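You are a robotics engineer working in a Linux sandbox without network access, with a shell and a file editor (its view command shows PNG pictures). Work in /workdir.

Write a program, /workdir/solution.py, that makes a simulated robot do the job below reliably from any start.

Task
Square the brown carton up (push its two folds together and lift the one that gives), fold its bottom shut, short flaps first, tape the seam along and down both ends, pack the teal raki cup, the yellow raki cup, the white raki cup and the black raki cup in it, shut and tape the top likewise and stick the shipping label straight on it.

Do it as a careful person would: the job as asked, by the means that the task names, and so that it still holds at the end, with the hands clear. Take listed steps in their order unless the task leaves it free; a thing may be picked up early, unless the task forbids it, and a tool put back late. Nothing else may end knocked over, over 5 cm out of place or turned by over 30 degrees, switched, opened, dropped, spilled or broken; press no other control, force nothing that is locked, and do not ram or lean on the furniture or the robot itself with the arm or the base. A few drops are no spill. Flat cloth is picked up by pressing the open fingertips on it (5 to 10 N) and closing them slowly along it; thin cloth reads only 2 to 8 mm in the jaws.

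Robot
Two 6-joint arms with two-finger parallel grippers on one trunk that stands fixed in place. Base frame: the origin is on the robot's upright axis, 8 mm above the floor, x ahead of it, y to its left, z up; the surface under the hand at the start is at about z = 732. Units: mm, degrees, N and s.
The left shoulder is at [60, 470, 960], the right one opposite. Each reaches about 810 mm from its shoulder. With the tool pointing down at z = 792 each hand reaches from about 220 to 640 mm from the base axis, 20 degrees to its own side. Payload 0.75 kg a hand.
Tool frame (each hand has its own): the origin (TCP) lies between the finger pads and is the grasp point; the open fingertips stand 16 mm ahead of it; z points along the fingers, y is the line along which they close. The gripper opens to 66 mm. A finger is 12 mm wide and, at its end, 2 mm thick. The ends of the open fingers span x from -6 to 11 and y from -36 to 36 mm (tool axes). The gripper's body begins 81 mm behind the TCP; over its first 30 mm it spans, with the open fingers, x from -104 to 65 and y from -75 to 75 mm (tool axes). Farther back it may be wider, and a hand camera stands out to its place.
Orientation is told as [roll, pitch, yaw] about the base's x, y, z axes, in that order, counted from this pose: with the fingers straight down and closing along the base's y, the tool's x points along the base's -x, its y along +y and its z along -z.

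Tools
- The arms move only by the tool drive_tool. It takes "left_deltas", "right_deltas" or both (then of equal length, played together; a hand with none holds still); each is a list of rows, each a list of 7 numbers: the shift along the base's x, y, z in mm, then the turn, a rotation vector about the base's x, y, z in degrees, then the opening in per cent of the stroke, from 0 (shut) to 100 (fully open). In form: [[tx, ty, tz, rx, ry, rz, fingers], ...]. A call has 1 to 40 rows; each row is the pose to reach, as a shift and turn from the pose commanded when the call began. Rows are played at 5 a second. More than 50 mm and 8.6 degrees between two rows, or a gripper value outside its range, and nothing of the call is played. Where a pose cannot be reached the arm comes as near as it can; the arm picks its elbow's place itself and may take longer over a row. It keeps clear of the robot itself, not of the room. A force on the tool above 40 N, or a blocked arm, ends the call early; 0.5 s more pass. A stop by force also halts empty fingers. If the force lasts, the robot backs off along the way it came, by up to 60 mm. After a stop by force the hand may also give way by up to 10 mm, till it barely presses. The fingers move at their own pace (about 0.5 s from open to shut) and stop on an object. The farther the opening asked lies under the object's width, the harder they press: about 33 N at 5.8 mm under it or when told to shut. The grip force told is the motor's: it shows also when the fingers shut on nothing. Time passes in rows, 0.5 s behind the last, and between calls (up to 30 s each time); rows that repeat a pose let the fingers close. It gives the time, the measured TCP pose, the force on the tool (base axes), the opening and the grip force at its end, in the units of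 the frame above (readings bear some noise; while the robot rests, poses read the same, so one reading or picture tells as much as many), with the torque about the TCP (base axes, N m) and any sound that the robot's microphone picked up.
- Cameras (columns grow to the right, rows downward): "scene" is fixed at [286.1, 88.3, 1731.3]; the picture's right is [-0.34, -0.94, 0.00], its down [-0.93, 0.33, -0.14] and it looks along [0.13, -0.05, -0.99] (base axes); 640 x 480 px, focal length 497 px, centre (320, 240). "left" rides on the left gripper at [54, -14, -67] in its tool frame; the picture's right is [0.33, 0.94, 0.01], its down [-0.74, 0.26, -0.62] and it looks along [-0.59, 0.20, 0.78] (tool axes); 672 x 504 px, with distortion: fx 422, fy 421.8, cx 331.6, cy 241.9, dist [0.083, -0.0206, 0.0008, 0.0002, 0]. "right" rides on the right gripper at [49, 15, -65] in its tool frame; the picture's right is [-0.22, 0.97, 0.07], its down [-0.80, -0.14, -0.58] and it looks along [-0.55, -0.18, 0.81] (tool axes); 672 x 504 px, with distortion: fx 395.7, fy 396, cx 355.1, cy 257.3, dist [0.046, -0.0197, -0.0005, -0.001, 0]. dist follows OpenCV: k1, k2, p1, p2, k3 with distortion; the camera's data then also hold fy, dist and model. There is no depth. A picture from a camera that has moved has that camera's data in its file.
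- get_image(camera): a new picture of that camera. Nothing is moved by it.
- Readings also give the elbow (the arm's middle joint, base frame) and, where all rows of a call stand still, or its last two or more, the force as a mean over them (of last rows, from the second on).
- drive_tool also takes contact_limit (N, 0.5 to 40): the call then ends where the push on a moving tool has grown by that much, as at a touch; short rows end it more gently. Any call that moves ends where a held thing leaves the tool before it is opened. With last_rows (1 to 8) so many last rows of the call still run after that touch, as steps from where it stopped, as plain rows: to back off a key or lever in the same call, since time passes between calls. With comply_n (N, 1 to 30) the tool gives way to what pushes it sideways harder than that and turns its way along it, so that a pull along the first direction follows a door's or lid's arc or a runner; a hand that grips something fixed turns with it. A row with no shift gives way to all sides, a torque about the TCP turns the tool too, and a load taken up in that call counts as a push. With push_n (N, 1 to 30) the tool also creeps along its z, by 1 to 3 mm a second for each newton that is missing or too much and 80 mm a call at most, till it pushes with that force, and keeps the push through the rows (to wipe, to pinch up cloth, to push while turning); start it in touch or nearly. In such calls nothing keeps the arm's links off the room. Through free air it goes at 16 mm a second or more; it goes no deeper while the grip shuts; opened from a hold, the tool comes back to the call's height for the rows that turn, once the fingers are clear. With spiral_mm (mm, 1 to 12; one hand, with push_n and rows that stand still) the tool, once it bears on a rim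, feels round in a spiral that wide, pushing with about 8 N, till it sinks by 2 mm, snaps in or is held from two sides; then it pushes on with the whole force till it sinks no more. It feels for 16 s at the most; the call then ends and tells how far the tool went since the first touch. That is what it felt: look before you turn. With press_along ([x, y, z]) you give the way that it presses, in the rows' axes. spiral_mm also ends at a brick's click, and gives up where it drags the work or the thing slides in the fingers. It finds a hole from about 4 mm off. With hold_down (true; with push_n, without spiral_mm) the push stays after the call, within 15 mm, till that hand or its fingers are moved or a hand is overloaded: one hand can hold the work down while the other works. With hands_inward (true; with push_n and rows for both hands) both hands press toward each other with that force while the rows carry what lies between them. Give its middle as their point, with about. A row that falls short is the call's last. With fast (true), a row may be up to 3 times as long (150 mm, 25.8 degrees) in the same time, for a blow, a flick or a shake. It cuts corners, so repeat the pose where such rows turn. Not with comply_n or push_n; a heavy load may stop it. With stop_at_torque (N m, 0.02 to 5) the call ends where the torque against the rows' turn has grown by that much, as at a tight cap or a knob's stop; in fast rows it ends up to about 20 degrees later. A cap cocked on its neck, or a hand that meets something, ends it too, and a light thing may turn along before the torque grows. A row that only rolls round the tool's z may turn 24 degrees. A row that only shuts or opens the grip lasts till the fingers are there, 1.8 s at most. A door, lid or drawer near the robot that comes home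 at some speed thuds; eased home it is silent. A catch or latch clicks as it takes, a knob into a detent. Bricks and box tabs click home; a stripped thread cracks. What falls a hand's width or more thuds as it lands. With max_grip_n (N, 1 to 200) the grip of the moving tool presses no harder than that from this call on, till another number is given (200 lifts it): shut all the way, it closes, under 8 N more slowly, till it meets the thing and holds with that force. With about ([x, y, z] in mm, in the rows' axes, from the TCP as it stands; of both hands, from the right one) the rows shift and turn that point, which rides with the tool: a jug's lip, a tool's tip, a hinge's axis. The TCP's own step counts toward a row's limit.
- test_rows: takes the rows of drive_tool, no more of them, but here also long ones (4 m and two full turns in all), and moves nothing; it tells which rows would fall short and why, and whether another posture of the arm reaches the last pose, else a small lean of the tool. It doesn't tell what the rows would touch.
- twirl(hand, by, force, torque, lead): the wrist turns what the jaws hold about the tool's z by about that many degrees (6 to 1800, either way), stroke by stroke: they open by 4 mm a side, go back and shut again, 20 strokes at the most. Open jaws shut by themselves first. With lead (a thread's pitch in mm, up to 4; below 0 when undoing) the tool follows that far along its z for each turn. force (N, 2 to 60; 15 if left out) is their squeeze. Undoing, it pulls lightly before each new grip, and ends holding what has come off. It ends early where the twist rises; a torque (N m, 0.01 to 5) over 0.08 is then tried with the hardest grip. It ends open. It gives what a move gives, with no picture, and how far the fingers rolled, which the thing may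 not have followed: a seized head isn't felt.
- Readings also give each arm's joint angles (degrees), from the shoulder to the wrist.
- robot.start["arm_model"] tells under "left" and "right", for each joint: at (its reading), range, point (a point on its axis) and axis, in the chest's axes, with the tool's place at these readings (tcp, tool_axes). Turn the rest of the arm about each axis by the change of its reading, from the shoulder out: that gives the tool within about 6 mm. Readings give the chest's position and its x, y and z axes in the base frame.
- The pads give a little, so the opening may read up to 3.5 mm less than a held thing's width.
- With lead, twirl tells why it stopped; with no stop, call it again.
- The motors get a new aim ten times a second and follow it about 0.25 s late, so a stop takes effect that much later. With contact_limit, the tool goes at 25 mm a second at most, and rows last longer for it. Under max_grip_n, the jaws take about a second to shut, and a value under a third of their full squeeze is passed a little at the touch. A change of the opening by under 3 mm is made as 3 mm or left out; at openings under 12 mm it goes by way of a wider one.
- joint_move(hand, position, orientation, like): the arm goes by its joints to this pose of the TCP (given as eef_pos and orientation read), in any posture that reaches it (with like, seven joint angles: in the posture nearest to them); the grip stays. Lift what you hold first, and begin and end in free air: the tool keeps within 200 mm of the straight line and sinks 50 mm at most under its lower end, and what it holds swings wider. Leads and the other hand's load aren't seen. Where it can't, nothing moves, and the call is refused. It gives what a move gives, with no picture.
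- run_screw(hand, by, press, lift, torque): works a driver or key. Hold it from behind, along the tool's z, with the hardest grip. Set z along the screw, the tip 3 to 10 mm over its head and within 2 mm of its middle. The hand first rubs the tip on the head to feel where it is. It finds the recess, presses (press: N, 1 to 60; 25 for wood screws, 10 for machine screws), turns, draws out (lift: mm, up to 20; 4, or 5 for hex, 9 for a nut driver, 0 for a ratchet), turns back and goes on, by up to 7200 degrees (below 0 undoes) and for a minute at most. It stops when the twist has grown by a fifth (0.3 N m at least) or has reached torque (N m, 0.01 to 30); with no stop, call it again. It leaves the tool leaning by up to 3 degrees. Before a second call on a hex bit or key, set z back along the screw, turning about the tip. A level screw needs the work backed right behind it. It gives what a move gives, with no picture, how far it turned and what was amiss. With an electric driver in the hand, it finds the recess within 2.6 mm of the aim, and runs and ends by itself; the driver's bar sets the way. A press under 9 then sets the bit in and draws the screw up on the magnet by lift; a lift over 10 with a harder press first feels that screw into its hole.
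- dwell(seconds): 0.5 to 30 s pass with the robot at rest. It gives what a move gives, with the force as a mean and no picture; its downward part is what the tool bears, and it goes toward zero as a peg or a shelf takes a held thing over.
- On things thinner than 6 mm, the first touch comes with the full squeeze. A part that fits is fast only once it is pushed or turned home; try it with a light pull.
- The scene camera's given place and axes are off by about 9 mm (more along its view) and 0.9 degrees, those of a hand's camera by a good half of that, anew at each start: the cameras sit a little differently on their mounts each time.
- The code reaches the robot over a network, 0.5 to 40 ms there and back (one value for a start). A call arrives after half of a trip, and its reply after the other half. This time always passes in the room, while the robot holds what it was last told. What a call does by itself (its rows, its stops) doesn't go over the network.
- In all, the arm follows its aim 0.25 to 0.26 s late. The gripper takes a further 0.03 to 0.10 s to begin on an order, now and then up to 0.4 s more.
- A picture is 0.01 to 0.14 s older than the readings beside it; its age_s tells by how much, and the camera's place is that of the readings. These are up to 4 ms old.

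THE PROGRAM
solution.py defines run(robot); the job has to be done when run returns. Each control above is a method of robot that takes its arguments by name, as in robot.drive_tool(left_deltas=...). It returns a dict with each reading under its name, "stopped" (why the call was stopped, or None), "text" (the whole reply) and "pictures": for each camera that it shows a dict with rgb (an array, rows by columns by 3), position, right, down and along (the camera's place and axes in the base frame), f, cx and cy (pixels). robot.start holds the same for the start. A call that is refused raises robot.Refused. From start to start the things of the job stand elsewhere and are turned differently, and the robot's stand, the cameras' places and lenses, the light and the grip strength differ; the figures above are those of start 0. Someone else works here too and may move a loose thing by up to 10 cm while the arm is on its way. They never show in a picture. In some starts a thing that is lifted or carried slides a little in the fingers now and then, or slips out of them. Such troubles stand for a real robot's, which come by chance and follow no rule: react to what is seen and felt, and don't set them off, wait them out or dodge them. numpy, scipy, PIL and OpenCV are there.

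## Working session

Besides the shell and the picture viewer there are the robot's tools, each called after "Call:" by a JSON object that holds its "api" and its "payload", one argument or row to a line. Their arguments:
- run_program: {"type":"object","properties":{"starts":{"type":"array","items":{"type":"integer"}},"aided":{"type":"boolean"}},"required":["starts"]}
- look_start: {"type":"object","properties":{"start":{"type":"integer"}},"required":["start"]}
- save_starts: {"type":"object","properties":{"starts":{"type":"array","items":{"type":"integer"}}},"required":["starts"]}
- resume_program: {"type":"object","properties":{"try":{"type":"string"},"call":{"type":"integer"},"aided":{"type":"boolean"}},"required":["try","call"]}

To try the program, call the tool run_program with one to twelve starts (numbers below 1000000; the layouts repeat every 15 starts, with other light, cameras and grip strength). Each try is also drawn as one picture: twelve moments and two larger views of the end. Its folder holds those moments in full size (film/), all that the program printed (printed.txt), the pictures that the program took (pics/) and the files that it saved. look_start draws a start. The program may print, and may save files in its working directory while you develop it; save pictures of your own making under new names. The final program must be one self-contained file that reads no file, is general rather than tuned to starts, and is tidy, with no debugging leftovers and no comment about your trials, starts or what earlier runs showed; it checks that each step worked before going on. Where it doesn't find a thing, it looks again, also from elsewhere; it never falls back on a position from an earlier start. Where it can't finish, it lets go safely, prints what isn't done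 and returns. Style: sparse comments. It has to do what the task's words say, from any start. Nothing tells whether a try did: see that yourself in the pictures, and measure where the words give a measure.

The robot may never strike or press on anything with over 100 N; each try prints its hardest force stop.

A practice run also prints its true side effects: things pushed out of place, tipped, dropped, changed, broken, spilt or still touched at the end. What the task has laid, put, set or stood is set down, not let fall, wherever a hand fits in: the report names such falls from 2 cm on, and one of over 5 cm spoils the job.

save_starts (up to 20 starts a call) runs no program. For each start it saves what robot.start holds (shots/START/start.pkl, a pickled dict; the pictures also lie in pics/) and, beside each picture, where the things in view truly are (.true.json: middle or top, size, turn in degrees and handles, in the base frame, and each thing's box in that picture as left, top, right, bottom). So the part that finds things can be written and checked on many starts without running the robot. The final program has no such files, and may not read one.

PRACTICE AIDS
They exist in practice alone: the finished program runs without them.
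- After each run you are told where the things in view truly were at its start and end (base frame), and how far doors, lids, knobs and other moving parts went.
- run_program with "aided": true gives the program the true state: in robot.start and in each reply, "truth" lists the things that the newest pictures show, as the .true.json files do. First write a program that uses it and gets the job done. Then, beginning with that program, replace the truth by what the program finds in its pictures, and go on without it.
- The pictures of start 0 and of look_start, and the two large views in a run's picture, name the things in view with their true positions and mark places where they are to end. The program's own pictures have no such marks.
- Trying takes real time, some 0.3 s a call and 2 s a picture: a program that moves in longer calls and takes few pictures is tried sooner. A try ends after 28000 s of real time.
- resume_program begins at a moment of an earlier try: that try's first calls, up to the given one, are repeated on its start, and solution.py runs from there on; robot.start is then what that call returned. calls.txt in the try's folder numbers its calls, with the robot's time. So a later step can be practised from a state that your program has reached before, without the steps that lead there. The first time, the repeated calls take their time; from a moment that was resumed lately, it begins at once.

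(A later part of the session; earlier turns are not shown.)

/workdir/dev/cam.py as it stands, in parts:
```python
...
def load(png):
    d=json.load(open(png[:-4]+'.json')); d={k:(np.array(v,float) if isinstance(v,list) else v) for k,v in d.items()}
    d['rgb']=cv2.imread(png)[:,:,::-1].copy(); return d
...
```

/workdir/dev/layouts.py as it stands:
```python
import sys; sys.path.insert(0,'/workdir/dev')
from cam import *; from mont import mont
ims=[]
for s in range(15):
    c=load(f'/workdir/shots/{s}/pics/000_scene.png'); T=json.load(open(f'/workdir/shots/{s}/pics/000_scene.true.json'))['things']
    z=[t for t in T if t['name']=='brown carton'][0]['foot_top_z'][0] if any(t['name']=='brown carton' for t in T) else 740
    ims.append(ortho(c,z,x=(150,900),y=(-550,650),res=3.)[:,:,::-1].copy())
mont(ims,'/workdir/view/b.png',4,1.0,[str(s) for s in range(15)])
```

```bash
cd /workdir && ls -la . src dev exp runs | head -120
```

```text
.:
total 68
drwxr-xr-x 10 agent agent  4096 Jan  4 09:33 .
drwxr-xr-x 22 root  root   4096 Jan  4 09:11 ..
drwxr-xr-x  4 agent agent  4096 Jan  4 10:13 dev
drwxr-xr-x  2 agent agent  4096 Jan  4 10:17 exp
drwxr-xr-x  2 agent agent  4096 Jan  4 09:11 pics
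drwxr-xr-x 29 agent agent  4096 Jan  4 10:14 runs
drwxr-xr-x 17 agent agent  4096 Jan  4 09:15 shots
-rw-r--r--  1 agent agent 21333 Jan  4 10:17 solution.py
drwxr-xr-x  2 agent agent  4096 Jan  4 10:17 src
drwxr-xr-x  3 agent agent  4096 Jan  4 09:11 start0
drwxr-xr-x  2 agent agent  4096 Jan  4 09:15 view

dev:
total 120
drwxr-xr-x  4 agent agent  4096 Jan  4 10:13 .
drwxr-xr-x 10 agent agent  4096 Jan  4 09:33 ..
drwxr-xr-x  2 agent agent  4096 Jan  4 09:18 __pycache__
-rw-r--r--  1 agent agent  1092 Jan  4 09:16 base0.py
-rw-r--r--  1 agent agent   428 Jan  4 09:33 build.py
-rw-r--r--  1 agent agent  1069 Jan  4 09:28 cal.pkl
-rw-r--r--  1 agent agent  1508 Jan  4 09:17 cam.py
drwxr-xr-x  2 agent agent  4096 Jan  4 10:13 ck
-rw-r--r--  1 agent agent   699 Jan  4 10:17 dry.py
-rw-r--r--  1 agent agent   549 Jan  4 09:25 errs.py
-rw-r--r--  1 agent agent  4624 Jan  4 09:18 ex.py
-rw-r--r--  1 agent agent  2429 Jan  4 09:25 fitarm.py
-rw-r--r--  1 agent agent  1561 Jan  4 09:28 fitarm2.py
-rw-r--r--  1 agent agent  5473 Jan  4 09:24 fitflat.py
-rw-r--r--  1 agent agent  1747 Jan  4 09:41 fitlag.py
-rw-r--r--  1 agent agent   910 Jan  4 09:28 grid.py
-rw-r--r--  1 agent agent  5941 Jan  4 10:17 hooks.py
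-rw-r--r--  1 agent agent  1848 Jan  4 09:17 kin.py
-rw-r--r--  1 agent agent  1386 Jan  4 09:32 lag.py
-rwxr-xr-x  1 agent agent   237 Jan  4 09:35 last.sh
-rw-r--r--  1 agent agent   510 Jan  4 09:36 layouts.py
-rw-r--r--  1 agent agent 20297 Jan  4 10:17 lib.py
-rw-r--r--  1 agent agent   890 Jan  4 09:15 mont.py

exp:
total 32
drwxr-xr-x  2 agent agent 4096 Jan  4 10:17 .
drwxr-xr-x 10 agent agent 4096 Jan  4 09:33 ..
-rw-r--r--  1 agent agent  913 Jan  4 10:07 flap.py
-rw-r--r--  1 agent agent  949 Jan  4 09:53 gun.py
-rw-r--r--  1 agent agent 1378 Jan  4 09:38 lag.py
-rw-r--r--  1 agent agent 1048 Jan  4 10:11 over.py
-rw-r--r--  1 agent agent 2558 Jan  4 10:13 sq.py
-rw-r--r--  1 agent agent 1036 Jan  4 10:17 stand.py

runs:
total 116
drwxr-xr-x 29 agent agent 4096 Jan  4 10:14 .
drwxr-xr-x 10 agent agent 4096 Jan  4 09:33 ..
drwxr-xr-x  3 agent agent 4096 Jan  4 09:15 002_start0
drwxr-xr-x  4 agent agent 4096 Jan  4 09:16 003_start0
drwxr-xr-x  5 agent agent 4096 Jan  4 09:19 004_start1
drwxr-xr-x  5 agent agent 4096 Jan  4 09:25 005_start14
drwxr-xr-x  5 agent agent 4096 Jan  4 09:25 005_start3
drwxr-xr-x  5 agent agent 4096 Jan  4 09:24 005_start7
drwxr-xr-x  5 agent agent 4096 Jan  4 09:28 006_start7
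drwxr-xr-x  4 agent agent 4096 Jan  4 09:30 007_start7
drwxr-xr-x  4 agent agent 4096 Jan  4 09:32 008_start7
drwxr-xr-x  5 agent agent 4096 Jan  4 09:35 009_start7
drwxr-xr-x  5 agent agent 4096 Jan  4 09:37 010_start7
drwxr-xr-x  4 agent agent 4096 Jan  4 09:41 011_start10
drwxr-xr-x  4 agent agent 4096 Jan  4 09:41 011_start7
drwxr-xr-x  5 agent agent 4096 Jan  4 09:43 012_start7
drwxr-xr-x  5 agent agent 4096 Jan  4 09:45 013_start7
drwxr-xr-x  5 agent agent 4096 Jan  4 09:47 014_start7
drwxr-xr-x  5 agent agent 4096 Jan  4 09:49 015_start7
drwxr-xr-x  5 agent agent 4096 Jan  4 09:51 016_start7
drwxr-xr-x  5 agent agent 4096 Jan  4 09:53 017_start7
drwxr-xr-x  5 agent agent 4096 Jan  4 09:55 018_start7
drwxr-xr-x  5 agent agent 4096 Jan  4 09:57 019_start7
drwxr-xr-x  5 agent agent 4096 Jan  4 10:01 020_start7
drwxr-xr-x  5 agent agent 4096 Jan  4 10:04 021_start7
drwxr-xr-x  5 agent agent 4096 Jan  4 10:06 022_start7
drwxr-xr-x  5 agent agent 4096 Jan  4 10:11 023_start7
drwxr-xr-x  5 agent agent 4096 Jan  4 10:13 024_start7
drwxr-xr-x  5 agent agent 4096 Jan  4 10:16 025_start7

src:
total 32
drwxr-xr-x  2 agent agent 4096 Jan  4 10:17 .
drwxr-xr-x 10 agent agent 4096 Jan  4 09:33 ..
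-rw-r--r--  1 agent agent 2122 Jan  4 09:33 10_geometry.py
-rw-r--r--  1 agent agent 8745 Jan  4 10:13 20_arm.py
-rw-r--r--  1 agent agent 2175 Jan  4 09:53 30_camera.py
-rw-r--r--  1 agent agent 1302 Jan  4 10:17 40_carton.py
```

```bash
cd /workdir && cat src/*.py
```

```text
import cv2
import numpy as np
from scipy import ndimage, sparse
from scipy.optimize import least_squares
from scipy.spatial.transform import Rotation

X, Y, Z = np.eye(3)


class Failed(Exception):
    """A step of the job could not be done."""


# ---------------------------------------------------------------- geometry

def sin(degrees):
    return np.sin(np.radians(degrees))


def cos(degrees):
    return np.cos(np.radians(degrees))


def atan2(y, x):
    return np.degrees(np.arctan2(y, x))


def wrap(degrees, period=360):
    return (degrees + period / 2) % period - period / 2


def norm(v):
    return np.linalg.norm(v, axis=-1)


def unit(v):
    v = np.asarray(v, float)
    return v / np.maximum(norm(v), 1e-9)[..., None]


def vec(*values):
    return np.array(values, float)


def shift(*v):
    T = np.eye(4)
    T[:3, 3] = v[0] if len(v) == 1 else v
    return T


def turn(axis, degrees):
    """A turn about coordinate axis 0, 1 or 2."""
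    i, j = (axis + 1) % 3, (axis + 2) % 3
    T = np.eye(4)
    T[i, i] = T[j, j] = cos(degrees)
    T[j, i] = sin(degrees)
    T[i, j] = -T[j, i]
    return T


def spin(rotvec):
    T = np.eye(4)
    T[:3, :3] = cv2.Rodrigues(np.radians(np.asarray(rotvec, float)))[0]
    return T


def inv(T):
    return np.linalg.inv(T)


def at(T, points):
    return np.asarray(points, float) @ T[:3, :3].T + T[:3, 3]


def along(T, directions):
    return np.asarray(directions, float) @ T[:3, :3].T


def origin(T):
    return T[:3, 3].copy()


def heading(T):
    return atan2(T[1, 0], T[0, 0])


def frame(point, z, x):
    """The pose at point with that z axis and its x axis as near to x as can be."""
    z = unit(z)
    x = unit(x - z * np.dot(x, z))
    T = shift(point)
    T[:3, :3] = np.c_[x, np.cross(z, x), z]
    return T


def difference(A, B):
    """The shift and the turn, in base axes, that take pose A to pose B."""
    turned = Rotation.from_matrix(B[:3, :3] @ A[:3, :3].T).as_rotvec(degrees=True)
    return np.r_[B[:3, 3] - A[:3, 3], turned]


def nudged(T, delta):
    out = spin(delta[3:]) @ T
    out[:3, 3] = T[:3, 3] + delta[:3]
    return out
# -------------------------------------------------------------------- arms

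UPPER_ARM = vec(59.55, 0, 300)
FOREARM = 300.0
HAND = 199.8
STROKE = 66.0
TIP = vec(1.5, 0, 16)
LIMITS = np.array([[-175, 175], [-104, 70], [2, 178], [-175, 175], [-105, 126], [-175, 175]])
# The soft joints: degrees lost to friction, then per N m: more friction, own weight, load.
LAG = vec(0.26, 0.2, 0.25, 0.16, 0.15, 0.33)
RUB = vec(0.1, 0.078, 0.058, 0.1, 0.1, 0.1)
SAG = vec(0, 0.158, 0.155, 0.62, 0.3, 1.0)
GIVE = vec(1.1, 0.2, 0.22, 0.8, 0.45, 1.5)


class Arm:
    """One arm's kinematics. Joint angles are the motors', poses are the true ones."""

    def __init__(self, name, start):
        self.name = name
        self.sign = -1 if name == "left" else 1
        self.shoulder = np.add(start["chest position"], start["arm_model"][name]["point"][1])
        self.offsets = np.zeros(6)
        self.base_error = np.zeros(3)
        self.camera_error = np.zeros(6)
        self.sense = np.zeros(6)
        self.read(start)
        self.opening = self.width
        self.push = np.zeros(6)
        self.load = None
        self.goal = self.q
        self.aim = self.command(self.q, self.sense, self.push)

    def links(self, q):
        upper = shift(self.shoulder) @ turn(2, self.sign * q[0]) @ turn(1, q[1])
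        fore = upper @ shift(UPPER_ARM) @ turn(1, q[2])
        wrist = fore @ shift(0, 0, FOREARM) @ turn(2, self.sign * q[3])
        tool = wrist @ turn(1, q[4]) @ turn(2, self.sign * q[5]) @ shift(0, 0, HAND)
        return upper, fore, wrist, tool

    def solve(self, T, near):
        """The ideal arm's joint angles for a pose, with the wrist nearest to near."""
        w = at(T, [0, 0, -HAND]) - self.shoulder
        a, b = norm(UPPER_ARM), FOREARM
        d = np.clip(norm(w), 50, a + b - 1e-3)
        waist, lean = atan2(w[1], w[0]), atan2(norm(w[:2]), w[2])
        upper = lean - np.degrees(np.arccos((a * a + d * d - b * b) / (2 * a * d)))
        fore = lean + np.degrees(np.arccos((b * b + d * d - a * a) / (2 * b * d)))
        upper -= atan2(UPPER_ARM[0], UPPER_ARM[2])
        M = (turn(2, waist) @ turn(1, fore)).T @ T
        roll, twist = atan2(M[1, 2], M[0, 2]), atan2(M[2, 1], -M[2, 0])
        bend = atan2(norm(M[:2, 2]), M[2, 2])
        s = self.sign
        both = [vec(s * waist, upper, fore - upper, s * roll, bend, s * twist),
                vec(s * waist, upper, fore - upper, wrap(s * roll + 180), -bend, wrap(s * twist + 180))]
        return min(both, key=lambda q: np.abs(q - near)[3:].sum())

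    def fk(self, q):
        return shift(self.base_error) @ self.links(q + self.offsets)[3]

    def ik(self, T, near=None):
        if near is None:
            near = vec(0, 0, 0, 0, 1e4, 0)
        return self.solve(shift(-self.base_error) @ T, near) - self.offsets

    @staticmethod
    def margin(q):
        """Degrees left to the nearest joint stop or to the stretched elbow."""
        return min((q - LIMITS[:, 0]).min(), (LIMITS[:, 1] - q).min(), q[2] - 16)

    def command(self, q, sense, push):
        """The pose to ask for so that the joints come to q and the tool exerts push (N, N mm)."""
        upper, fore, wrist, tool = self.links(q)
        s = self.sign
        axes = np.array([s * Z, upper[:3, 1], upper[:3, 1], s * fore[:3, 2], wrist[:3, 1], s * tool[:3, 2]])
        pivots = np.array([origin(T) for T in (upper, upper, fore, wrist, wrist, wrist)])

        def torque(point, force, last=5):
            return (np.cross(point - pivots, force) * axes).sum(1) * (np.arange(6) <= last) / 1000

        weight = (torque(at(upper, [21, 0, 228]), -7.8 * Z, 1) + torque(at(fore, [0, 0, 187]), -7.2 * Z, 2)
                  + torque(at(tool, [-10, 0, -95]), -7.8 * Z))
        load = torque(origin(tool), push[:3]) + axes @ push[3:] / 1000
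        if self.load:
            load += torque(at(tool, self.load[1]), self.load[0] * Z)
        return self.links(q - SAG * weight + GIVE * load + (LAG + RUB * np.abs(load - weight)) * sense)[3]

    def read(self, reply):
        name = self.name
        told = shift(reply[name + "_eef_pos"])
        turned = Rotation.from_euler("xyz", reply[name + "_orientation"], degrees=True)
        told[:3, :3] = turned.as_matrix() @ np.diag([-1, 1, -1])
        self.told = told
        self.q = self.solve(told, np.delete(reply[name + "_joint angles"], 2))
        self.width = reply[name + "_width"]
        self.force = np.array(reply[name + "_ft_force"])

    @property
    def pose(self):
        return self.fk(self.q)

    @property
    def target(self):
        return self.fk(self.goal)


class Motion:
    """Plays paths of (joint angles, opening, push) on one arm or on both."""

    def __init__(self, robot):
        self.robot = robot
        self.left, self.right = self.arms = [Arm(name, robot.start) for name in ("left", "right")]
        self.reply = robot.start

    def take(self, reply):
        self.reply = reply
        for arm in self.arms:
            arm.read(reply)

    def play(self, paths, **options):
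        """Returns why the motion was stopped, or None."""
        count = max(len(path) for path in paths.values())
        state = {arm: (arm.aim, arm.goal, arm.sense, arm.opening, arm.push) for arm in paths}
        rows = []
        for k in range(count):
            before, state = state, {}
            for arm, path in paths.items():
                q, opening, push = path[min(k, len(path) - 1)]
                sense = np.clip(before[arm][2] + (q - before[arm][1]) / 0.08, -1, 1)
                state[arm] = (arm.command(q, sense, push), q, sense, opening, push)
            jumps = {arm: difference(before[arm][0], state[arm][0]) for arm in paths}
            parts = int(max(max(norm(d[:3]) / 48, norm(d[3:]) / 8.3) for d in jumps.values())) + 1
            rows += [{arm: (nudged(before[arm][0], jumps[arm] * i / parts),) + state[arm][1:] for arm in paths}
                     for i in range(1, parts + 1)]
        for first in range(0, len(rows), 40):
            batch = rows[first:first + 40]
            deltas = {arm.name + "_deltas": [
                np.r_[difference(arm.aim, row[arm][0]), np.clip(row[arm][3] / STROKE * 100, 0, 100)].tolist()
                for row in batch] for arm in paths}
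            self.take(self.robot.drive_tool(**deltas, **options))
            stopped = self.reply["stopped"]
            for arm in paths:
                arm.aim, arm.goal, arm.sense, arm.opening, arm.push = batch[-1][arm]
                if stopped:
                    arm.aim, arm.goal, arm.push = arm.told, arm.q, np.zeros(6)
                elif arm.name + " hand out of reach" in self.reply["text"]:
                    arm.aim = arm.command(arm.q, arm.sense, arm.push)
            if stopped:
                return stopped
        return None

    def line(self, arm, poses, step=25, opening=None, push=None, count=None):
        """A path along straight lines through the poses, step mm a row."""
        poses = [poses] if isinstance(poses, np.ndarray) else poses
        opening = arm.opening if opening is None else opening
        push = np.zeros(6) if push is None else np.r_[push, 0, 0, 0][:6]
        here, q, path = arm.target, arm.goal, []
        for T in poses:
            d = difference(here, T)
            n = count or int(max(norm(d[:3]), 4 * norm(d[3:])) / step) + 1
            for k in range(1, n + 1):
                q = arm.ik(nudged(here, d * k / n), q)
                if arm.margin(q) < 0:
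                    raise Failed(f"the {arm.name} hand cannot reach {origin(T).round()} {q.round()}")
                path.append((q, opening, push))
            here = T
        return path

    def sweep(self, arm, q, opening=None, step=7):
        """A path by the joints."""
        opening = arm.opening if opening is None else opening
        n = int(np.abs(q - arm.goal).max() / step) + 1
        return [(arm.goal + (q - arm.goal) * k / n, opening, np.zeros(6)) for k in range(1, n + 1)]

    def move(self, arm, poses, step=25, opening=None, push=None, **options):
        return self.play({arm: self.line(arm, poses, step, opening, push)}, **options)

    def grip(self, arm, opening, **options):
        return self.play({arm: [(arm.goal, opening, arm.push)] * 3}, **options)

    def anchor(self, arm):
        """Rows count from the commanded pose, so make that a known one. Needs free air."""
        arm.aim = arm.command(arm.goal, arm.sense, arm.push)
        angles = Rotation.from_matrix(arm.aim[:3, :3] @ np.diag([-1, 1, -1])).as_euler("xyz", degrees=True)
        self.take(self.robot.joint_move(hand=arm.name, position=origin(arm.aim).tolist(),
                                        orientation=angles.tolist(), like=np.insert(arm.q, 2, 0).tolist()))
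# ----------------------------------------------------------------- cameras

class View:
    """One picture with its lens and the camera's pose (x right, y down, z along)."""

    def __init__(self, picture, arm=None):
        self.rgb = picture["rgb"]
        self.focal = vec(picture["f"], picture.get("fy", picture["f"]))
        self.centre = vec(picture["cx"], picture["cy"])
        self.lens = np.array(picture.get("dist", np.zeros(5)), float)
        self.told = frame(picture["position"], picture["along"], np.array(picture["right"]))
        self.pose = self.told
        self.arm = arm
        if arm:
            self.q, self.width = arm.q, arm.width
            self.mount = inv(arm.told) @ self.told
            self.pose = arm.fk(self.q) @ nudged(self.mount, arm.camera_error)

    def pixels(self, local):
        depth = np.maximum(local[..., 2], 1e-3)
        x, y = np.clip(local[..., 0] / depth, -9, 9), np.clip(local[..., 1] / depth, -9, 9)
        k1, k2, p1, p2, _ = self.lens
        r2 = np.minimum(x * x + y * y, 2)
        k = 1 + k1 * r2 + k2 * r2 * r2
        bent = np.stack([x * k + 2 * p1 * x * y + p2 * (r2 + 2 * x * x),
                         y * k + 2 * p2 * x * y + p1 * (r2 + 2 * y * y)], -1)
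        return bent * self.focal + self.centre

    def project(self, points):
        return self.pixels(at(inv(self.pose), points))

    def bearings(self, pixels):
        K = np.array([[self.focal[0], 0, self.centre[0]], [0, self.focal[1], self.centre[1]], [0, 0, 1]])
        flat = cv2.undistortPoints(np.array(pixels, float).reshape(-1, 1, 2), K, self.lens).reshape(-1, 2)
        return unit(np.c_[flat, np.ones(len(flat))])

    def rays(self, pixels):
        return along(self.pose, self.bearings(pixels))

    def on_level(self, pixels, z):
        rays, eye = self.rays(pixels), origin(self.pose)
        return eye + rays * (z - eye[2]) / rays[:, 2:]

    def sample(self, points, image=None):
        """The picture's values at a grid of points in the room."""
        where = self.project(points).astype(np.float32)
        return cv2.remap(self.rgb if image is None else image, where[..., 0], where[..., 1], cv2.INTER_LINEAR)
# ------------------------------------------------------------------ carton

LENGTH, WIDTH, CARD, FLAP = 190.0, 140.0, 3.5, 70.8
HALF_HEIGHT = 47.5
FRONT, RIGHT, BACK, LEFT = range(4)
BOTTOM, TOP = -1, 1


class Carton:
    """Its frame lies in the middle: x toward the right wall, y toward the top, z toward the back wall."""

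    def __init__(self, pose, shear):
        self.pose = pose
        self.shear = shear
        self.folds = {(end, side): 0.0 for end in (BOTTOM, TOP) for side in range(4)}

    def corner(self, index):
        slant = WIDTH / 2 * vec(cos(self.shear), 0, sin(self.shear))
        return (-1, 1, 1, -1)[index % 4] * LENGTH / 2 * X + (-1, -1, 1, 1)[index % 4] * slant

    def wall(self, side):
        """The frame in the middle of a wall's card: z outward, y toward the bottom."""
        a, b = self.corner(side), self.corner(side + 1)
        return self.pose @ frame((a + b) / 2, np.cross(Y, b - a), b - a) @ shift(0, 0, CARD / 2)

    def flap(self, end, side, fold=None):
        """The frame in the middle of a flap's crease: z outward, y toward its free edge."""
        fold = self.folds[end, side] if fold is None else fold
        crease = 41.7 if side % 2 else 45.7
        return self.wall(side) @ turn(2, 90 + 90 * end) @ shift(0, crease, 0) @ turn(0, -fold)
```

```bash
cd /workdir && cat dev/hooks.py dev/build.py dev/last.sh dev/dry.py exp/sq.py exp/stand.py
```

```text
# dev helpers, appended to the built program in experiments
import os, sys, json, pickle, time
np.set_printoptions(precision=1,suppress=True,linewidth=220)
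class Spy:
    def __init__(s,robot):
        s.r=robot; s.start=robot.start; s.Refused=robot.Refused; s.n=0; s.truth={}; s.last=robot.start; s.note(robot.start); s.f=open('out.txt','w',buffering=1); s.k=0; s.name=None; s.stops=''
    def note(s,r):
        s.fresh={t['name'].replace('brown carton ',''):t for t in r.get('truth',[]) or []}; s.truth.update(s.fresh)
    def log(s,*a): print(f'#{s.n}',*a,file=s.f)
    def __getattr__(s,name):
        fn=getattr(s.r,name)
        def call(**kw):
            s.n+=1; r=fn(**kw); s.note(r)
            if 'clock' in r: s.last=r
            ex=[l for l in r['text'].split('\n') if not l.startswith(('left_','right_','chest','clock','taken','stops so far')) and 'joints allow' not in l]
            if ex and name!='test_rows': s.log('>>',' | '.join(ex)[:230])
            if name=='get_image':
                c=r['pictures'][kw['camera']]; os.makedirs('my',exist_ok=True); nm=f"my/{s.n:03d}_{s.name or ''}{kw['camera'][0]}"; s.name=None
                cv2.imwrite(nm+'.png',c['rgb'][:,:,::-1])
                d={k:(v.tolist() if isinstance(v,np.ndarray) else v) for k,v in c.items() if k!='rgb'}; d['camera']=kw['camera']
                d['state']={k:v for k,v in s.last.items() if k not in('pictures','text','truth','arm_model')}; d['truth']=s.fresh
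                json.dump(d,open(nm+'.json','w'))
            return r
        return call
    def pic(s,cam,name=''):
        s.name=name+'_'; return s.get_image(camera=cam)
    def angles(s):
        g=lambda n:('%4.0f'%s.fresh[n]['now'] if n in s.fresh else '   ?')
        return 'wall'+g('right wall')+g('left wall')+g('back wall')+' bot LRFB'+''.join(g(k+' bottom flap') for k in('left','right','front','back'))+' top'+''.join(g(k+' top flap') for k in('left','right','front','back'))
    def box(s): return truth_box(s.fresh)
def truth_box(F):
    th=F['right wall']['now'] if 'right wall' in F else F['left wall']['now'] if 'left wall' in F else 180-F['back wall']['now'] if 'back wall' in F else 90
    c,n=np.cos(np.radians(th)),np.sin(np.radians(th)); d=np.array([c,0,n]); o=np.array([n,0,-c])*1.75
    A=np.array([-95,0,3.5]);B=np.array([95,0,3.5]); P=[];Q=[]
    M={('right wall','pivot'):B,('back wall','pivot'):B+140*d,('left wall','pivot'):A+140*d,('right wall','centre'):B+70*d+o,('left wall','centre'):A+70*d-o,('back wall','centre'):140*d+[0,0,5.25],('brown carton','centre'):[0,0,1.75]}
    for e,sg in(('top',1),('bottom',-1)):
        v=np.array([0,sg,0.])
        M[f'front {e} flap','pivot']=45.7*v+[0,0,1.75]; M[f'back {e} flap','pivot']=45.7*v+140*d+[0,0,5.25]
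        M[f'left {e} flap','pivot']=41.7*v+A+70*d-o; M[f'right {e} flap','pivot']=41.7*v+B+70*d+o
    for (k,f),p in M.items():
        if k in F: P.append(p);Q.append(F[k][f])
    if len(P)<3: return None,th
    P=np.array(P,float);Q=np.array(Q,float); R=Rotation.align_vectors(Q-Q.mean(0),P-P.mean(0))[0].as_matrix()
    T=np.eye(4);T[:3,:3]=R;T[:3,3]=Q.mean(0)-R@P.mean(0); return T,th
def fmt(T): return 'None' if T is None else f"{T[:3,3].round().astype(int)}{Rotation.from_matrix(T[:3,:3]).as_euler('xyz',degrees=True).round().astype(int)}"
def report(spy,m,tag,*arms):
    s=' '.join(f"{a.name[0].upper()} e{difference(a.target,a.pose)[:3].round().astype(int)} F{a.force.round().astype(int)} w{a.width:.0f}" for a in arms)
    spy.log(tag,spy.angles(),fmt(spy.box()[0]),s)
def usecal(m,s):
    cal=pickle.load(open('/workdir/dev/cal.pkl','rb'))
    for a in m.arms:
        z=cal[s,a.name]; a.offsets=z[:6]; a.base_error=z[6:9]; a.camera_error=z[9:]
        if m.reply['clock']<.1: m.anchor(a)
def loadview(png,s=None):
    d=json.load(open(png[:-4]+'.json')); d['rgb']=cv2.imread(png)[:,:,::-1].copy(); arm=None
    if d['camera']!='scene':
        st=dict(pickle.load(open('/workdir/shots/7/start.pkl','rb'))); st.update(d['state']); arm=Arm(d['camera'],st)
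        if s is None: s=int(png.split('_start')[1].split('/')[0].split('_')[0])
        z=pickle.load(open('/workdir/dev/cal.pkl','rb')).get((s,arm.name),np.zeros(15)); arm.offsets=z[:6]; arm.base_error=z[6:9]; arm.camera_error=z[9:]
    v=View(d,arm); v.truth=d.get('truth'); return v
def rect(v,T,ra,rb,s=3,step=20,gam=1.):
    A,B=np.meshgrid(np.arange(ra[0],ra[1],1/s),np.arange(rb[1],rb[0],-1/s))
    im=v.sample(at(T,np.stack([A,B,0*A],-1)))[:,:,::-1]; im=(255*(im/255.)**gam).astype(np.uint8).copy(); ov=im.copy()
    for x in range(int(np.ceil(ra[0]/step))*step,ra[1],step):
        k=int((x-ra[0])*s); cv2.line(ov,(k,0),(k,9999),(0,255,0)); [cv2.putText(i,str(x),(k+2,12),0,.4,(255,0,0)) for i in(ov,im)]
    for y in range(int(np.ceil(rb[0]/step))*step,rb[1],step):
        k=int((rb[1]-y)*s); cv2.line(ov,(0,k),(9999,k),(0,255,0)); [cv2.putText(i,str(y),(2,k-2),0,.4,(255,0,0)) for i in(ov,im)]
    return cv2.addWeighted(im,.7,ov,.3,0)
def checkpoint(spy,m,name,**extra):
    os.makedirs('/workdir/dev/ck',exist_ok=True)
    pickle.dump(([a.__dict__ for a in m.arms],extra,spy.n),open(f'/workdir/dev/ck/{name}.pkl','wb')); spy.log('CHECKPOINT',name)
def restore(robot,name):
    spy=Spy(robot); arms,extra,spy.n=pickle.load(open(f'/workdir/dev/ck/{name}.pkl','rb'))
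    m=Motion.__new__(Motion); m.robot=spy; m.arms=[Arm.__new__(Arm) for a in arms]; m.left,m.right=m.arms
    for a,d in zip(m.arms,arms): a.__dict__.update(d)
    m.reply=robot.start
    return spy,m,extra
NAMES=['front','right','back','left']
def true_carton(F):
    T,th=truth_box(F)
    if T is None: return None
    c=Carton(T@shift(70*cos(th),0,3.5+70*sin(th)),th)
    for (e,s) in c.folds:
        k=f"{NAMES[s]} {'top' if e>0 else 'bottom'} flap"
        if k in F: c.folds[e,s]=F[k]['now']
    return c
def aim(point,head,pitch,roll=0,tip=TIP):
    return shift(point)@turn(2,head)@turn(1,90+pitch)@turn(2,roll)@shift(-np.asarray(tip,float))
import sys,glob
parts=[open(f).read().strip('\n') for f in sorted(glob.glob('/workdir/src/*.py'))]
if len(sys.argv)>1: parts+=[open('/workdir/dev/hooks.py').read()]+[open(f).read() for f in sys.argv[1:]]
open('/workdir/solution.py','w').write('\n\n\n'.join(parts)+'\n')
open('/workdir/dev/lib.py','w').write('\n\n\n'.join([open(f).read() for f in sorted(glob.glob('/workdir/src/*.py'))]+[open('/workdir/dev/hooks.py').read()]))
#!/bin/bash
# usage: last.sh [cols scale]
d=$(ls -d /workdir/runs/*/ | sort | tail -1); echo $d; cat $d/out.txt; grep -A12 Traceback $d/printed.txt | tail -8
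python3 /workdir/dev/mont.py /workdir/view/a.png ${1:-4} ${2:-0.6} $d/my/*.png
# dry run of solution.py against a fake robot that follows commands exactly (reach checks only)
import sys; sys.path.insert(0,'/workdir'); import os,pickle; os.chdir('/tmp')
import solution as S
from solution import *
class Fake:
    Refused=Exception
    def __init__(s): s.start=pickle.load(open('/workdir/shots/7/start.pkl','rb')); s.start.update(stopped=None,text='')
    def __getattr__(s,n): return lambda **k:s.start
S.Motion.take=lambda m,r:(setattr(m,'reply',r),[setattr(a,'q',a.goal) for a in m.arms])
S.checkpoint=lambda *a,**k:0; S.report=lambda *a:0
if len(sys.argv)>1: S.true_carton=lambda F:eval(sys.argv[1])
try: S.run(Fake()); print('dry ok')
finally: print(open('out.txt').read())
def poke(C,u,w,side,lean,x,g=66):
    z=vec(-side*sin(lean),0,-cos(lean)); up=vec(-side*cos(lean),0,sin(lean))
    return C@frame(vec(u,0,w)+up*g/2,z,x)@shift(-TIP)
def run(robot):
    spy=Spy(robot); m=Motion(spy); usecal(m,7); L,R=m.arms
    G=shift(500,289,779)@turn(2,14)@shift(-92.7,-17.6,0)
    def gun(tag): g=spy.fresh.get('red tape gun'); spy.log(tag,g and [g[k] for k in('yaw','tilt','foot_top_z','handles')],'e',difference(L.target,L.pose),'F',L.force,spy.last['left_moment'],L.width,spy.last['left_gripper_force'])
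    T=G@frame([50,0,0],[cos(57),0,-sin(57)],-X)
    m.play({L:m.sweep(L,L.ik(shift(0,0,70)@T),50)}); m.move(L,T,6); gun('down'); m.grip(L,0); gun('grip')
    for h in (20,60):
        m.move(L,shift(0,0,h)@T,4); gun(f'up{h}')
    spy.pic('left')
    m.move(L,shift(20,105,40)@T,8); gun('over'); m.move(L,shift(20,105,3)@T,4); gun('down'); m.grip(L,50); m.move(L,shift(20,105,100)@T); gun('off')
    C=shift(471.7,71,749.7)@turn(2,-90)
    a=poke(C,-100,2,-1,32,-Y,0); b=poke(C,241,10,1,20,-Y)
    up=shift(0,0,90)
    m.play({L:m.sweep(L,L.ik(up@a),0),R:m.sweep(R,R.ik(up@b),66)}); m.move(L,shift(0,0,12)@a); m.move(L,a,3);  a=poke(C,-96,2,-1,32,-Y,0); m.move(L,a,3)
    m.move(R,shift(0,0,12)@b); m.move(R,b,3)
    arc=lambda t,lean=20:poke(C,95+140*cos(t),6+140*sin(t),1,lean,-Y)
    m.move(R,arc(2),2)
    def both(t,f,n=6,lean=20):
        p=vec(0,f*cos(t*.42),-f*sin(t*.42))
        m.play({L:m.line(L,a,push=-p*[1,1,0],count=n),R:m.line(R,arc(t,lean),push=p,count=n)}); report(spy,m,f't{t} f{f}',L,R)
    both(2,6); f=6
    while f<14 and spy.box()[1]<3: f+=2; both(7,f)
    both(14,f); both(22,8); both(30,6,lean=25);both(42,4,lean=30); a=poke(C,-96,2,-1,44,-Y,0); both(56,3,lean=35); both(72,3,lean=35)
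    def top(t,h=0,lean=35,tilt=0): return C@shift(95+140*cos(t),0,4+h+140*sin(t))@turn(0,tilt)@poke(np.eye(4),0,0,1,lean,-Y)
    for t in (80,88,95):
        m.play({R:m.line(R,top(t,tilt=10),push=[0,3,-6],count=5),L:m.line(L,shift(0,0,t-75)@a,push=[0,-2,0],count=5)});report(spy,m,f'press{t}',L,R)
    m.move(L,shift(0,20,20)@a,4);m.move(L,shift(0,170,160)@a); report(spy,m,'Lout',R)
    checkpoint(spy,m,'sq95',C=C)
    for t in np.arange(105,146,10):
        m.move(R,top(t,tilt=20,lean=40),4,push=[0,1,-6]); report(spy,m,f'on{t}',R)
    spy.pic('right')
    for t in np.arange(137,80,-8):
        m.move(R,top(t,2,tilt=20,lean=40),4); report(spy,m,f'back{t}',R)
    m.move(R,top(t,30,tilt=20,lean=40),2); report(spy,m,'free',R)
    checkpoint(spy,m,'sq',C=C)
    m.take(spy.dwell(seconds=30)); report(spy,m,'dwell')
def run(robot):
    spy,m,e=restore(robot,'sq'); L,R=m.arms; c=true_carton(spy.fresh); zt=749.7
    m.move(R,[shift(0,-40,80)@R.target,aim([400,-300,1000],30,60)])
    F=c.flap(BOTTOM,BACK,-12); u=c.pose[:3,0]
    z=unit(F[:3,1]*-1+u); T=frame(at(F,[0,56,0]),z,np.cross(z,F[:3,2]))
    if abs(L.ik(T)[5])>abs(L.ik(T@turn(2,180))[5]): T=T@turn(2,180)
    pre=T@shift(0,0,-50); q=L.ik(shift(0,0,60)@pre,vec(0,0,0,0,-60,0)); spy.log(q)
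    m.move(L,shift(0,0,100)@L.target); m.play({L:m.sweep(L,q,40)}); m.move(L,[pre,T],10); m.grip(L,0); report(spy,m,'grip',L); spy.pic('left')
    rel=inv(c.pose)@T; P=[]
    for a in (0,20,40,60,80,100,108):
        P.append(shift(0,0,min(20+a*2,85))@shift(-a*.4,-a*.2,0)@c.pose@turn(0,-a)@rel)
    for p in P:
        m.move(L,p,10); report(spy,m,'turn',L); spy.log(L.q)
    for h in (15,30,40,45):
        m.move(L,shift(0,0,-h)@p,5); report(spy,m,'down',L)
    m.grip(L,30); m.move(L,L.target@shift(0,0,-80),10); report(spy,m,'off',L);spy.pic('left'); spy.pic('scene')
    checkpoint(spy,m,'stand')
```

View /workdir/start0/pics/000_scene.png

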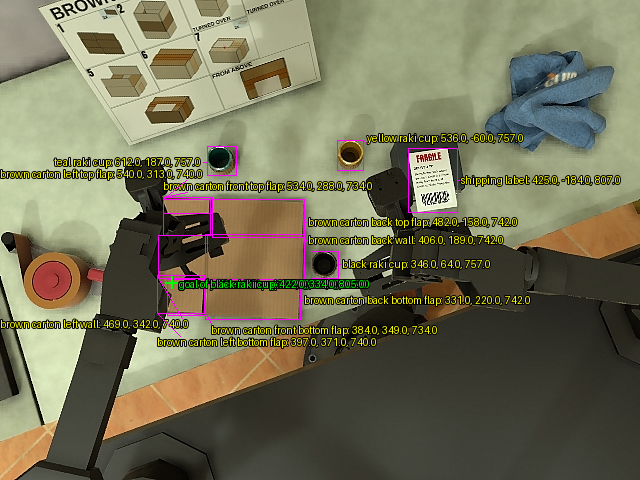

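```bash
cd /workdir && ls runs/025_start7 runs/025_start7/film shots/7 shots/7/pics; python3 dev/layouts.py; cat shots/7/pics/*scene*.true.json | python3 -c "
import json,sys
d=json.load(sys.stdin)
for t in (d if isinstance(d,list) else d.get('things',d)): print(t)"
```

```text
runs/025_start7:
calls.txt
film
film.png
my
out.txt
pics
printed.txt
solution.py

runs/025_start7/film:
00_0s.png
01_6s.png
02_18s.png
03_25s.png
04_37s.png
05_42s.png
06_54s.png
07_59s.png
08_70s.png
09_77s.png
10_114s.png
11_114s.png

shots/7:
pics
start.pkl

shots/7/pics:
000_left.json
000_left.png
000_left.true.json
000_right.json
000_right.png
000_right.true.json
000_scene.json
000_scene.png
000_scene.true.json
{'name': 'brown carton', 'centre': [472.0, 71.0, 751.0], 'size': [190.0, 91.0, 4.0], 'yaw': -90.0, 'tilt': 0, 'foot_top_z': [750.0, 753.0]}
{'name': 'teal raki cup', 'centre': [374.0, -305.0, 774.0], 'size': [47.0, 45.0, 49.0], 'yaw': -58.0, 'tilt': 0, 'foot_top_z': [750.0, 799.0], 'box': [372, 224, 396, 248]}
{'name': 'brown carton inside', 'top': [432.0, 71.0, 823.0], 'size': [178.0, 128.0], 'yaw': -90.0}
{'name': 'yellow raki cup', 'centre': [446.0, -394.0, 774.0], 'size': [47.0, 45.0, 49.0], 'yaw': 70.0, 'tilt': 0, 'foot_top_z': [750.0, 799.0], 'box': [409, 192, 434, 215]}
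{'name': 'white raki cup', 'centre': [393.0, -216.0, 774.0], 'size': [47.0, 45.0, 49.0], 'yaw': 126.0, 'tilt': 0, 'foot_top_z': [750.0, 799.0], 'box': [332, 216, 355, 241]}
{'name': 'black raki cup', 'centre': [278.0, -176.0, 774.0], 'size': [47.0, 45.0, 49.0], 'yaw': 14.0, 'tilt': 0, 'foot_top_z': [750.0, 799.0], 'box': [316, 269, 340, 293]}
{'name': 'shipping label', 'centre': [570.0, -307.0, 825.0], 'size': [76.0, 114.0, 0.0], 'yaw': -116.0, 'tilt': 0, 'foot_top_z': [824.0, 826.0], 'box': [357, 115, 409, 173]}
{'name': 'brown carton left bottom flap', 'centre': [394.0, 96.0, 758.0], 'handles': [[367.0, 73.0, 759.0]], 'moves': 'turns', 'axis': [0.01, -1.0, 0.03], 'pivot': [430.0, 96.0, 758.0], 'now': 0.0, 'shut_open': [90.0, 0.0], 'box': [180, 223, 235, 251]}
{'name': 'brown carton front bottom flap', 'centre': [390.0, 70.0, 751.0], 'handles': [[363.0, 101.0, 751.0]], 'moves': 'turns', 'axis': [-0.01, 1.0, 0.0], 'pivot': [426.0, 71.0, 751.0], 'now': 0.0, 'shut_open': [90.0, 0.0], 'box': [180, 246, 248, 253]}
{'name': 'brown carton back bottom flap', 'centre': [391.0, -69.0, 760.0], 'handles': [[364.0, -100.0, 760.0]], 'moves': 'turns', 'axis': [0.01, -1.0, 0.0], 'pivot': [427.0, -69.0, 760.0], 'now': 0.0, 'shut_open': [90.0, 0.0], 'box': [238, 216, 320, 250]}
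{'name': 'brown carton left wall', 'centre': [472.0, 96.0, 758.0], 'moves': 'turns', 'axis': [-1.0, -0.01, 0.0], 'pivot': [472.0, 26.0, 758.0], 'now': 2.0, 'shut_open': [90.0, 0.0], 'box': [174, 181, 236, 216]}
{'name': 'brown carton back wall', 'centre': [473.0, -69.0, 760.0], 'moves': 'turns', 'axis': [-1.0, -0.01, 0.0], 'pivot': [473.0, -164.0, 758.0], 'now': 178.0, 'shut_open': [90.0, 0.0], 'box': [234, 176, 320, 219]}
{'name': 'label feeder', 'centre': [594.0, -319.0, 787.0], 'size': [120.0, 118.0, 75.0], 'yaw': -116.0, 'tilt': 0, 'foot_top_z': [750.0, 825.0], 'box': [351, 101, 422, 173]}
{'name': 'brown carton right wall', 'centre': [473.0, -94.0, 754.0], 'moves': 'turns', 'axis': [-1.0, -0.01, 0.0], 'pivot': [472.0, -24.0, 753.0], 'now': 2.0, 'shut_open': [90.0, 0.0]}
{'name': 'brown carton left top flap', 'centre': [549.0, 97.0, 758.0], 'handles': [[576.0, 97.0, 758.0]], 'moves': 'turns', 'axis': [-0.01, 1.0, -0.03], 'pivot': [513.0, 96.0, 758.0], 'now': 0.0, 'shut_open': [90.0, 0.0], 'box': [175, 152, 234, 185]}
{'name': 'brown carton front top flap', 'centre': [553.0, 71.0, 751.0], 'handles': [[580.0, 72.0, 751.0]], 'moves': 'turns', 'axis': [0.01, -1.0, 0.0], 'pivot': [517.0, 71.0, 751.0], 'now': 0.0, 'shut_open': [90.0, 0.0], 'box': [176, 151, 236, 180]}
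```

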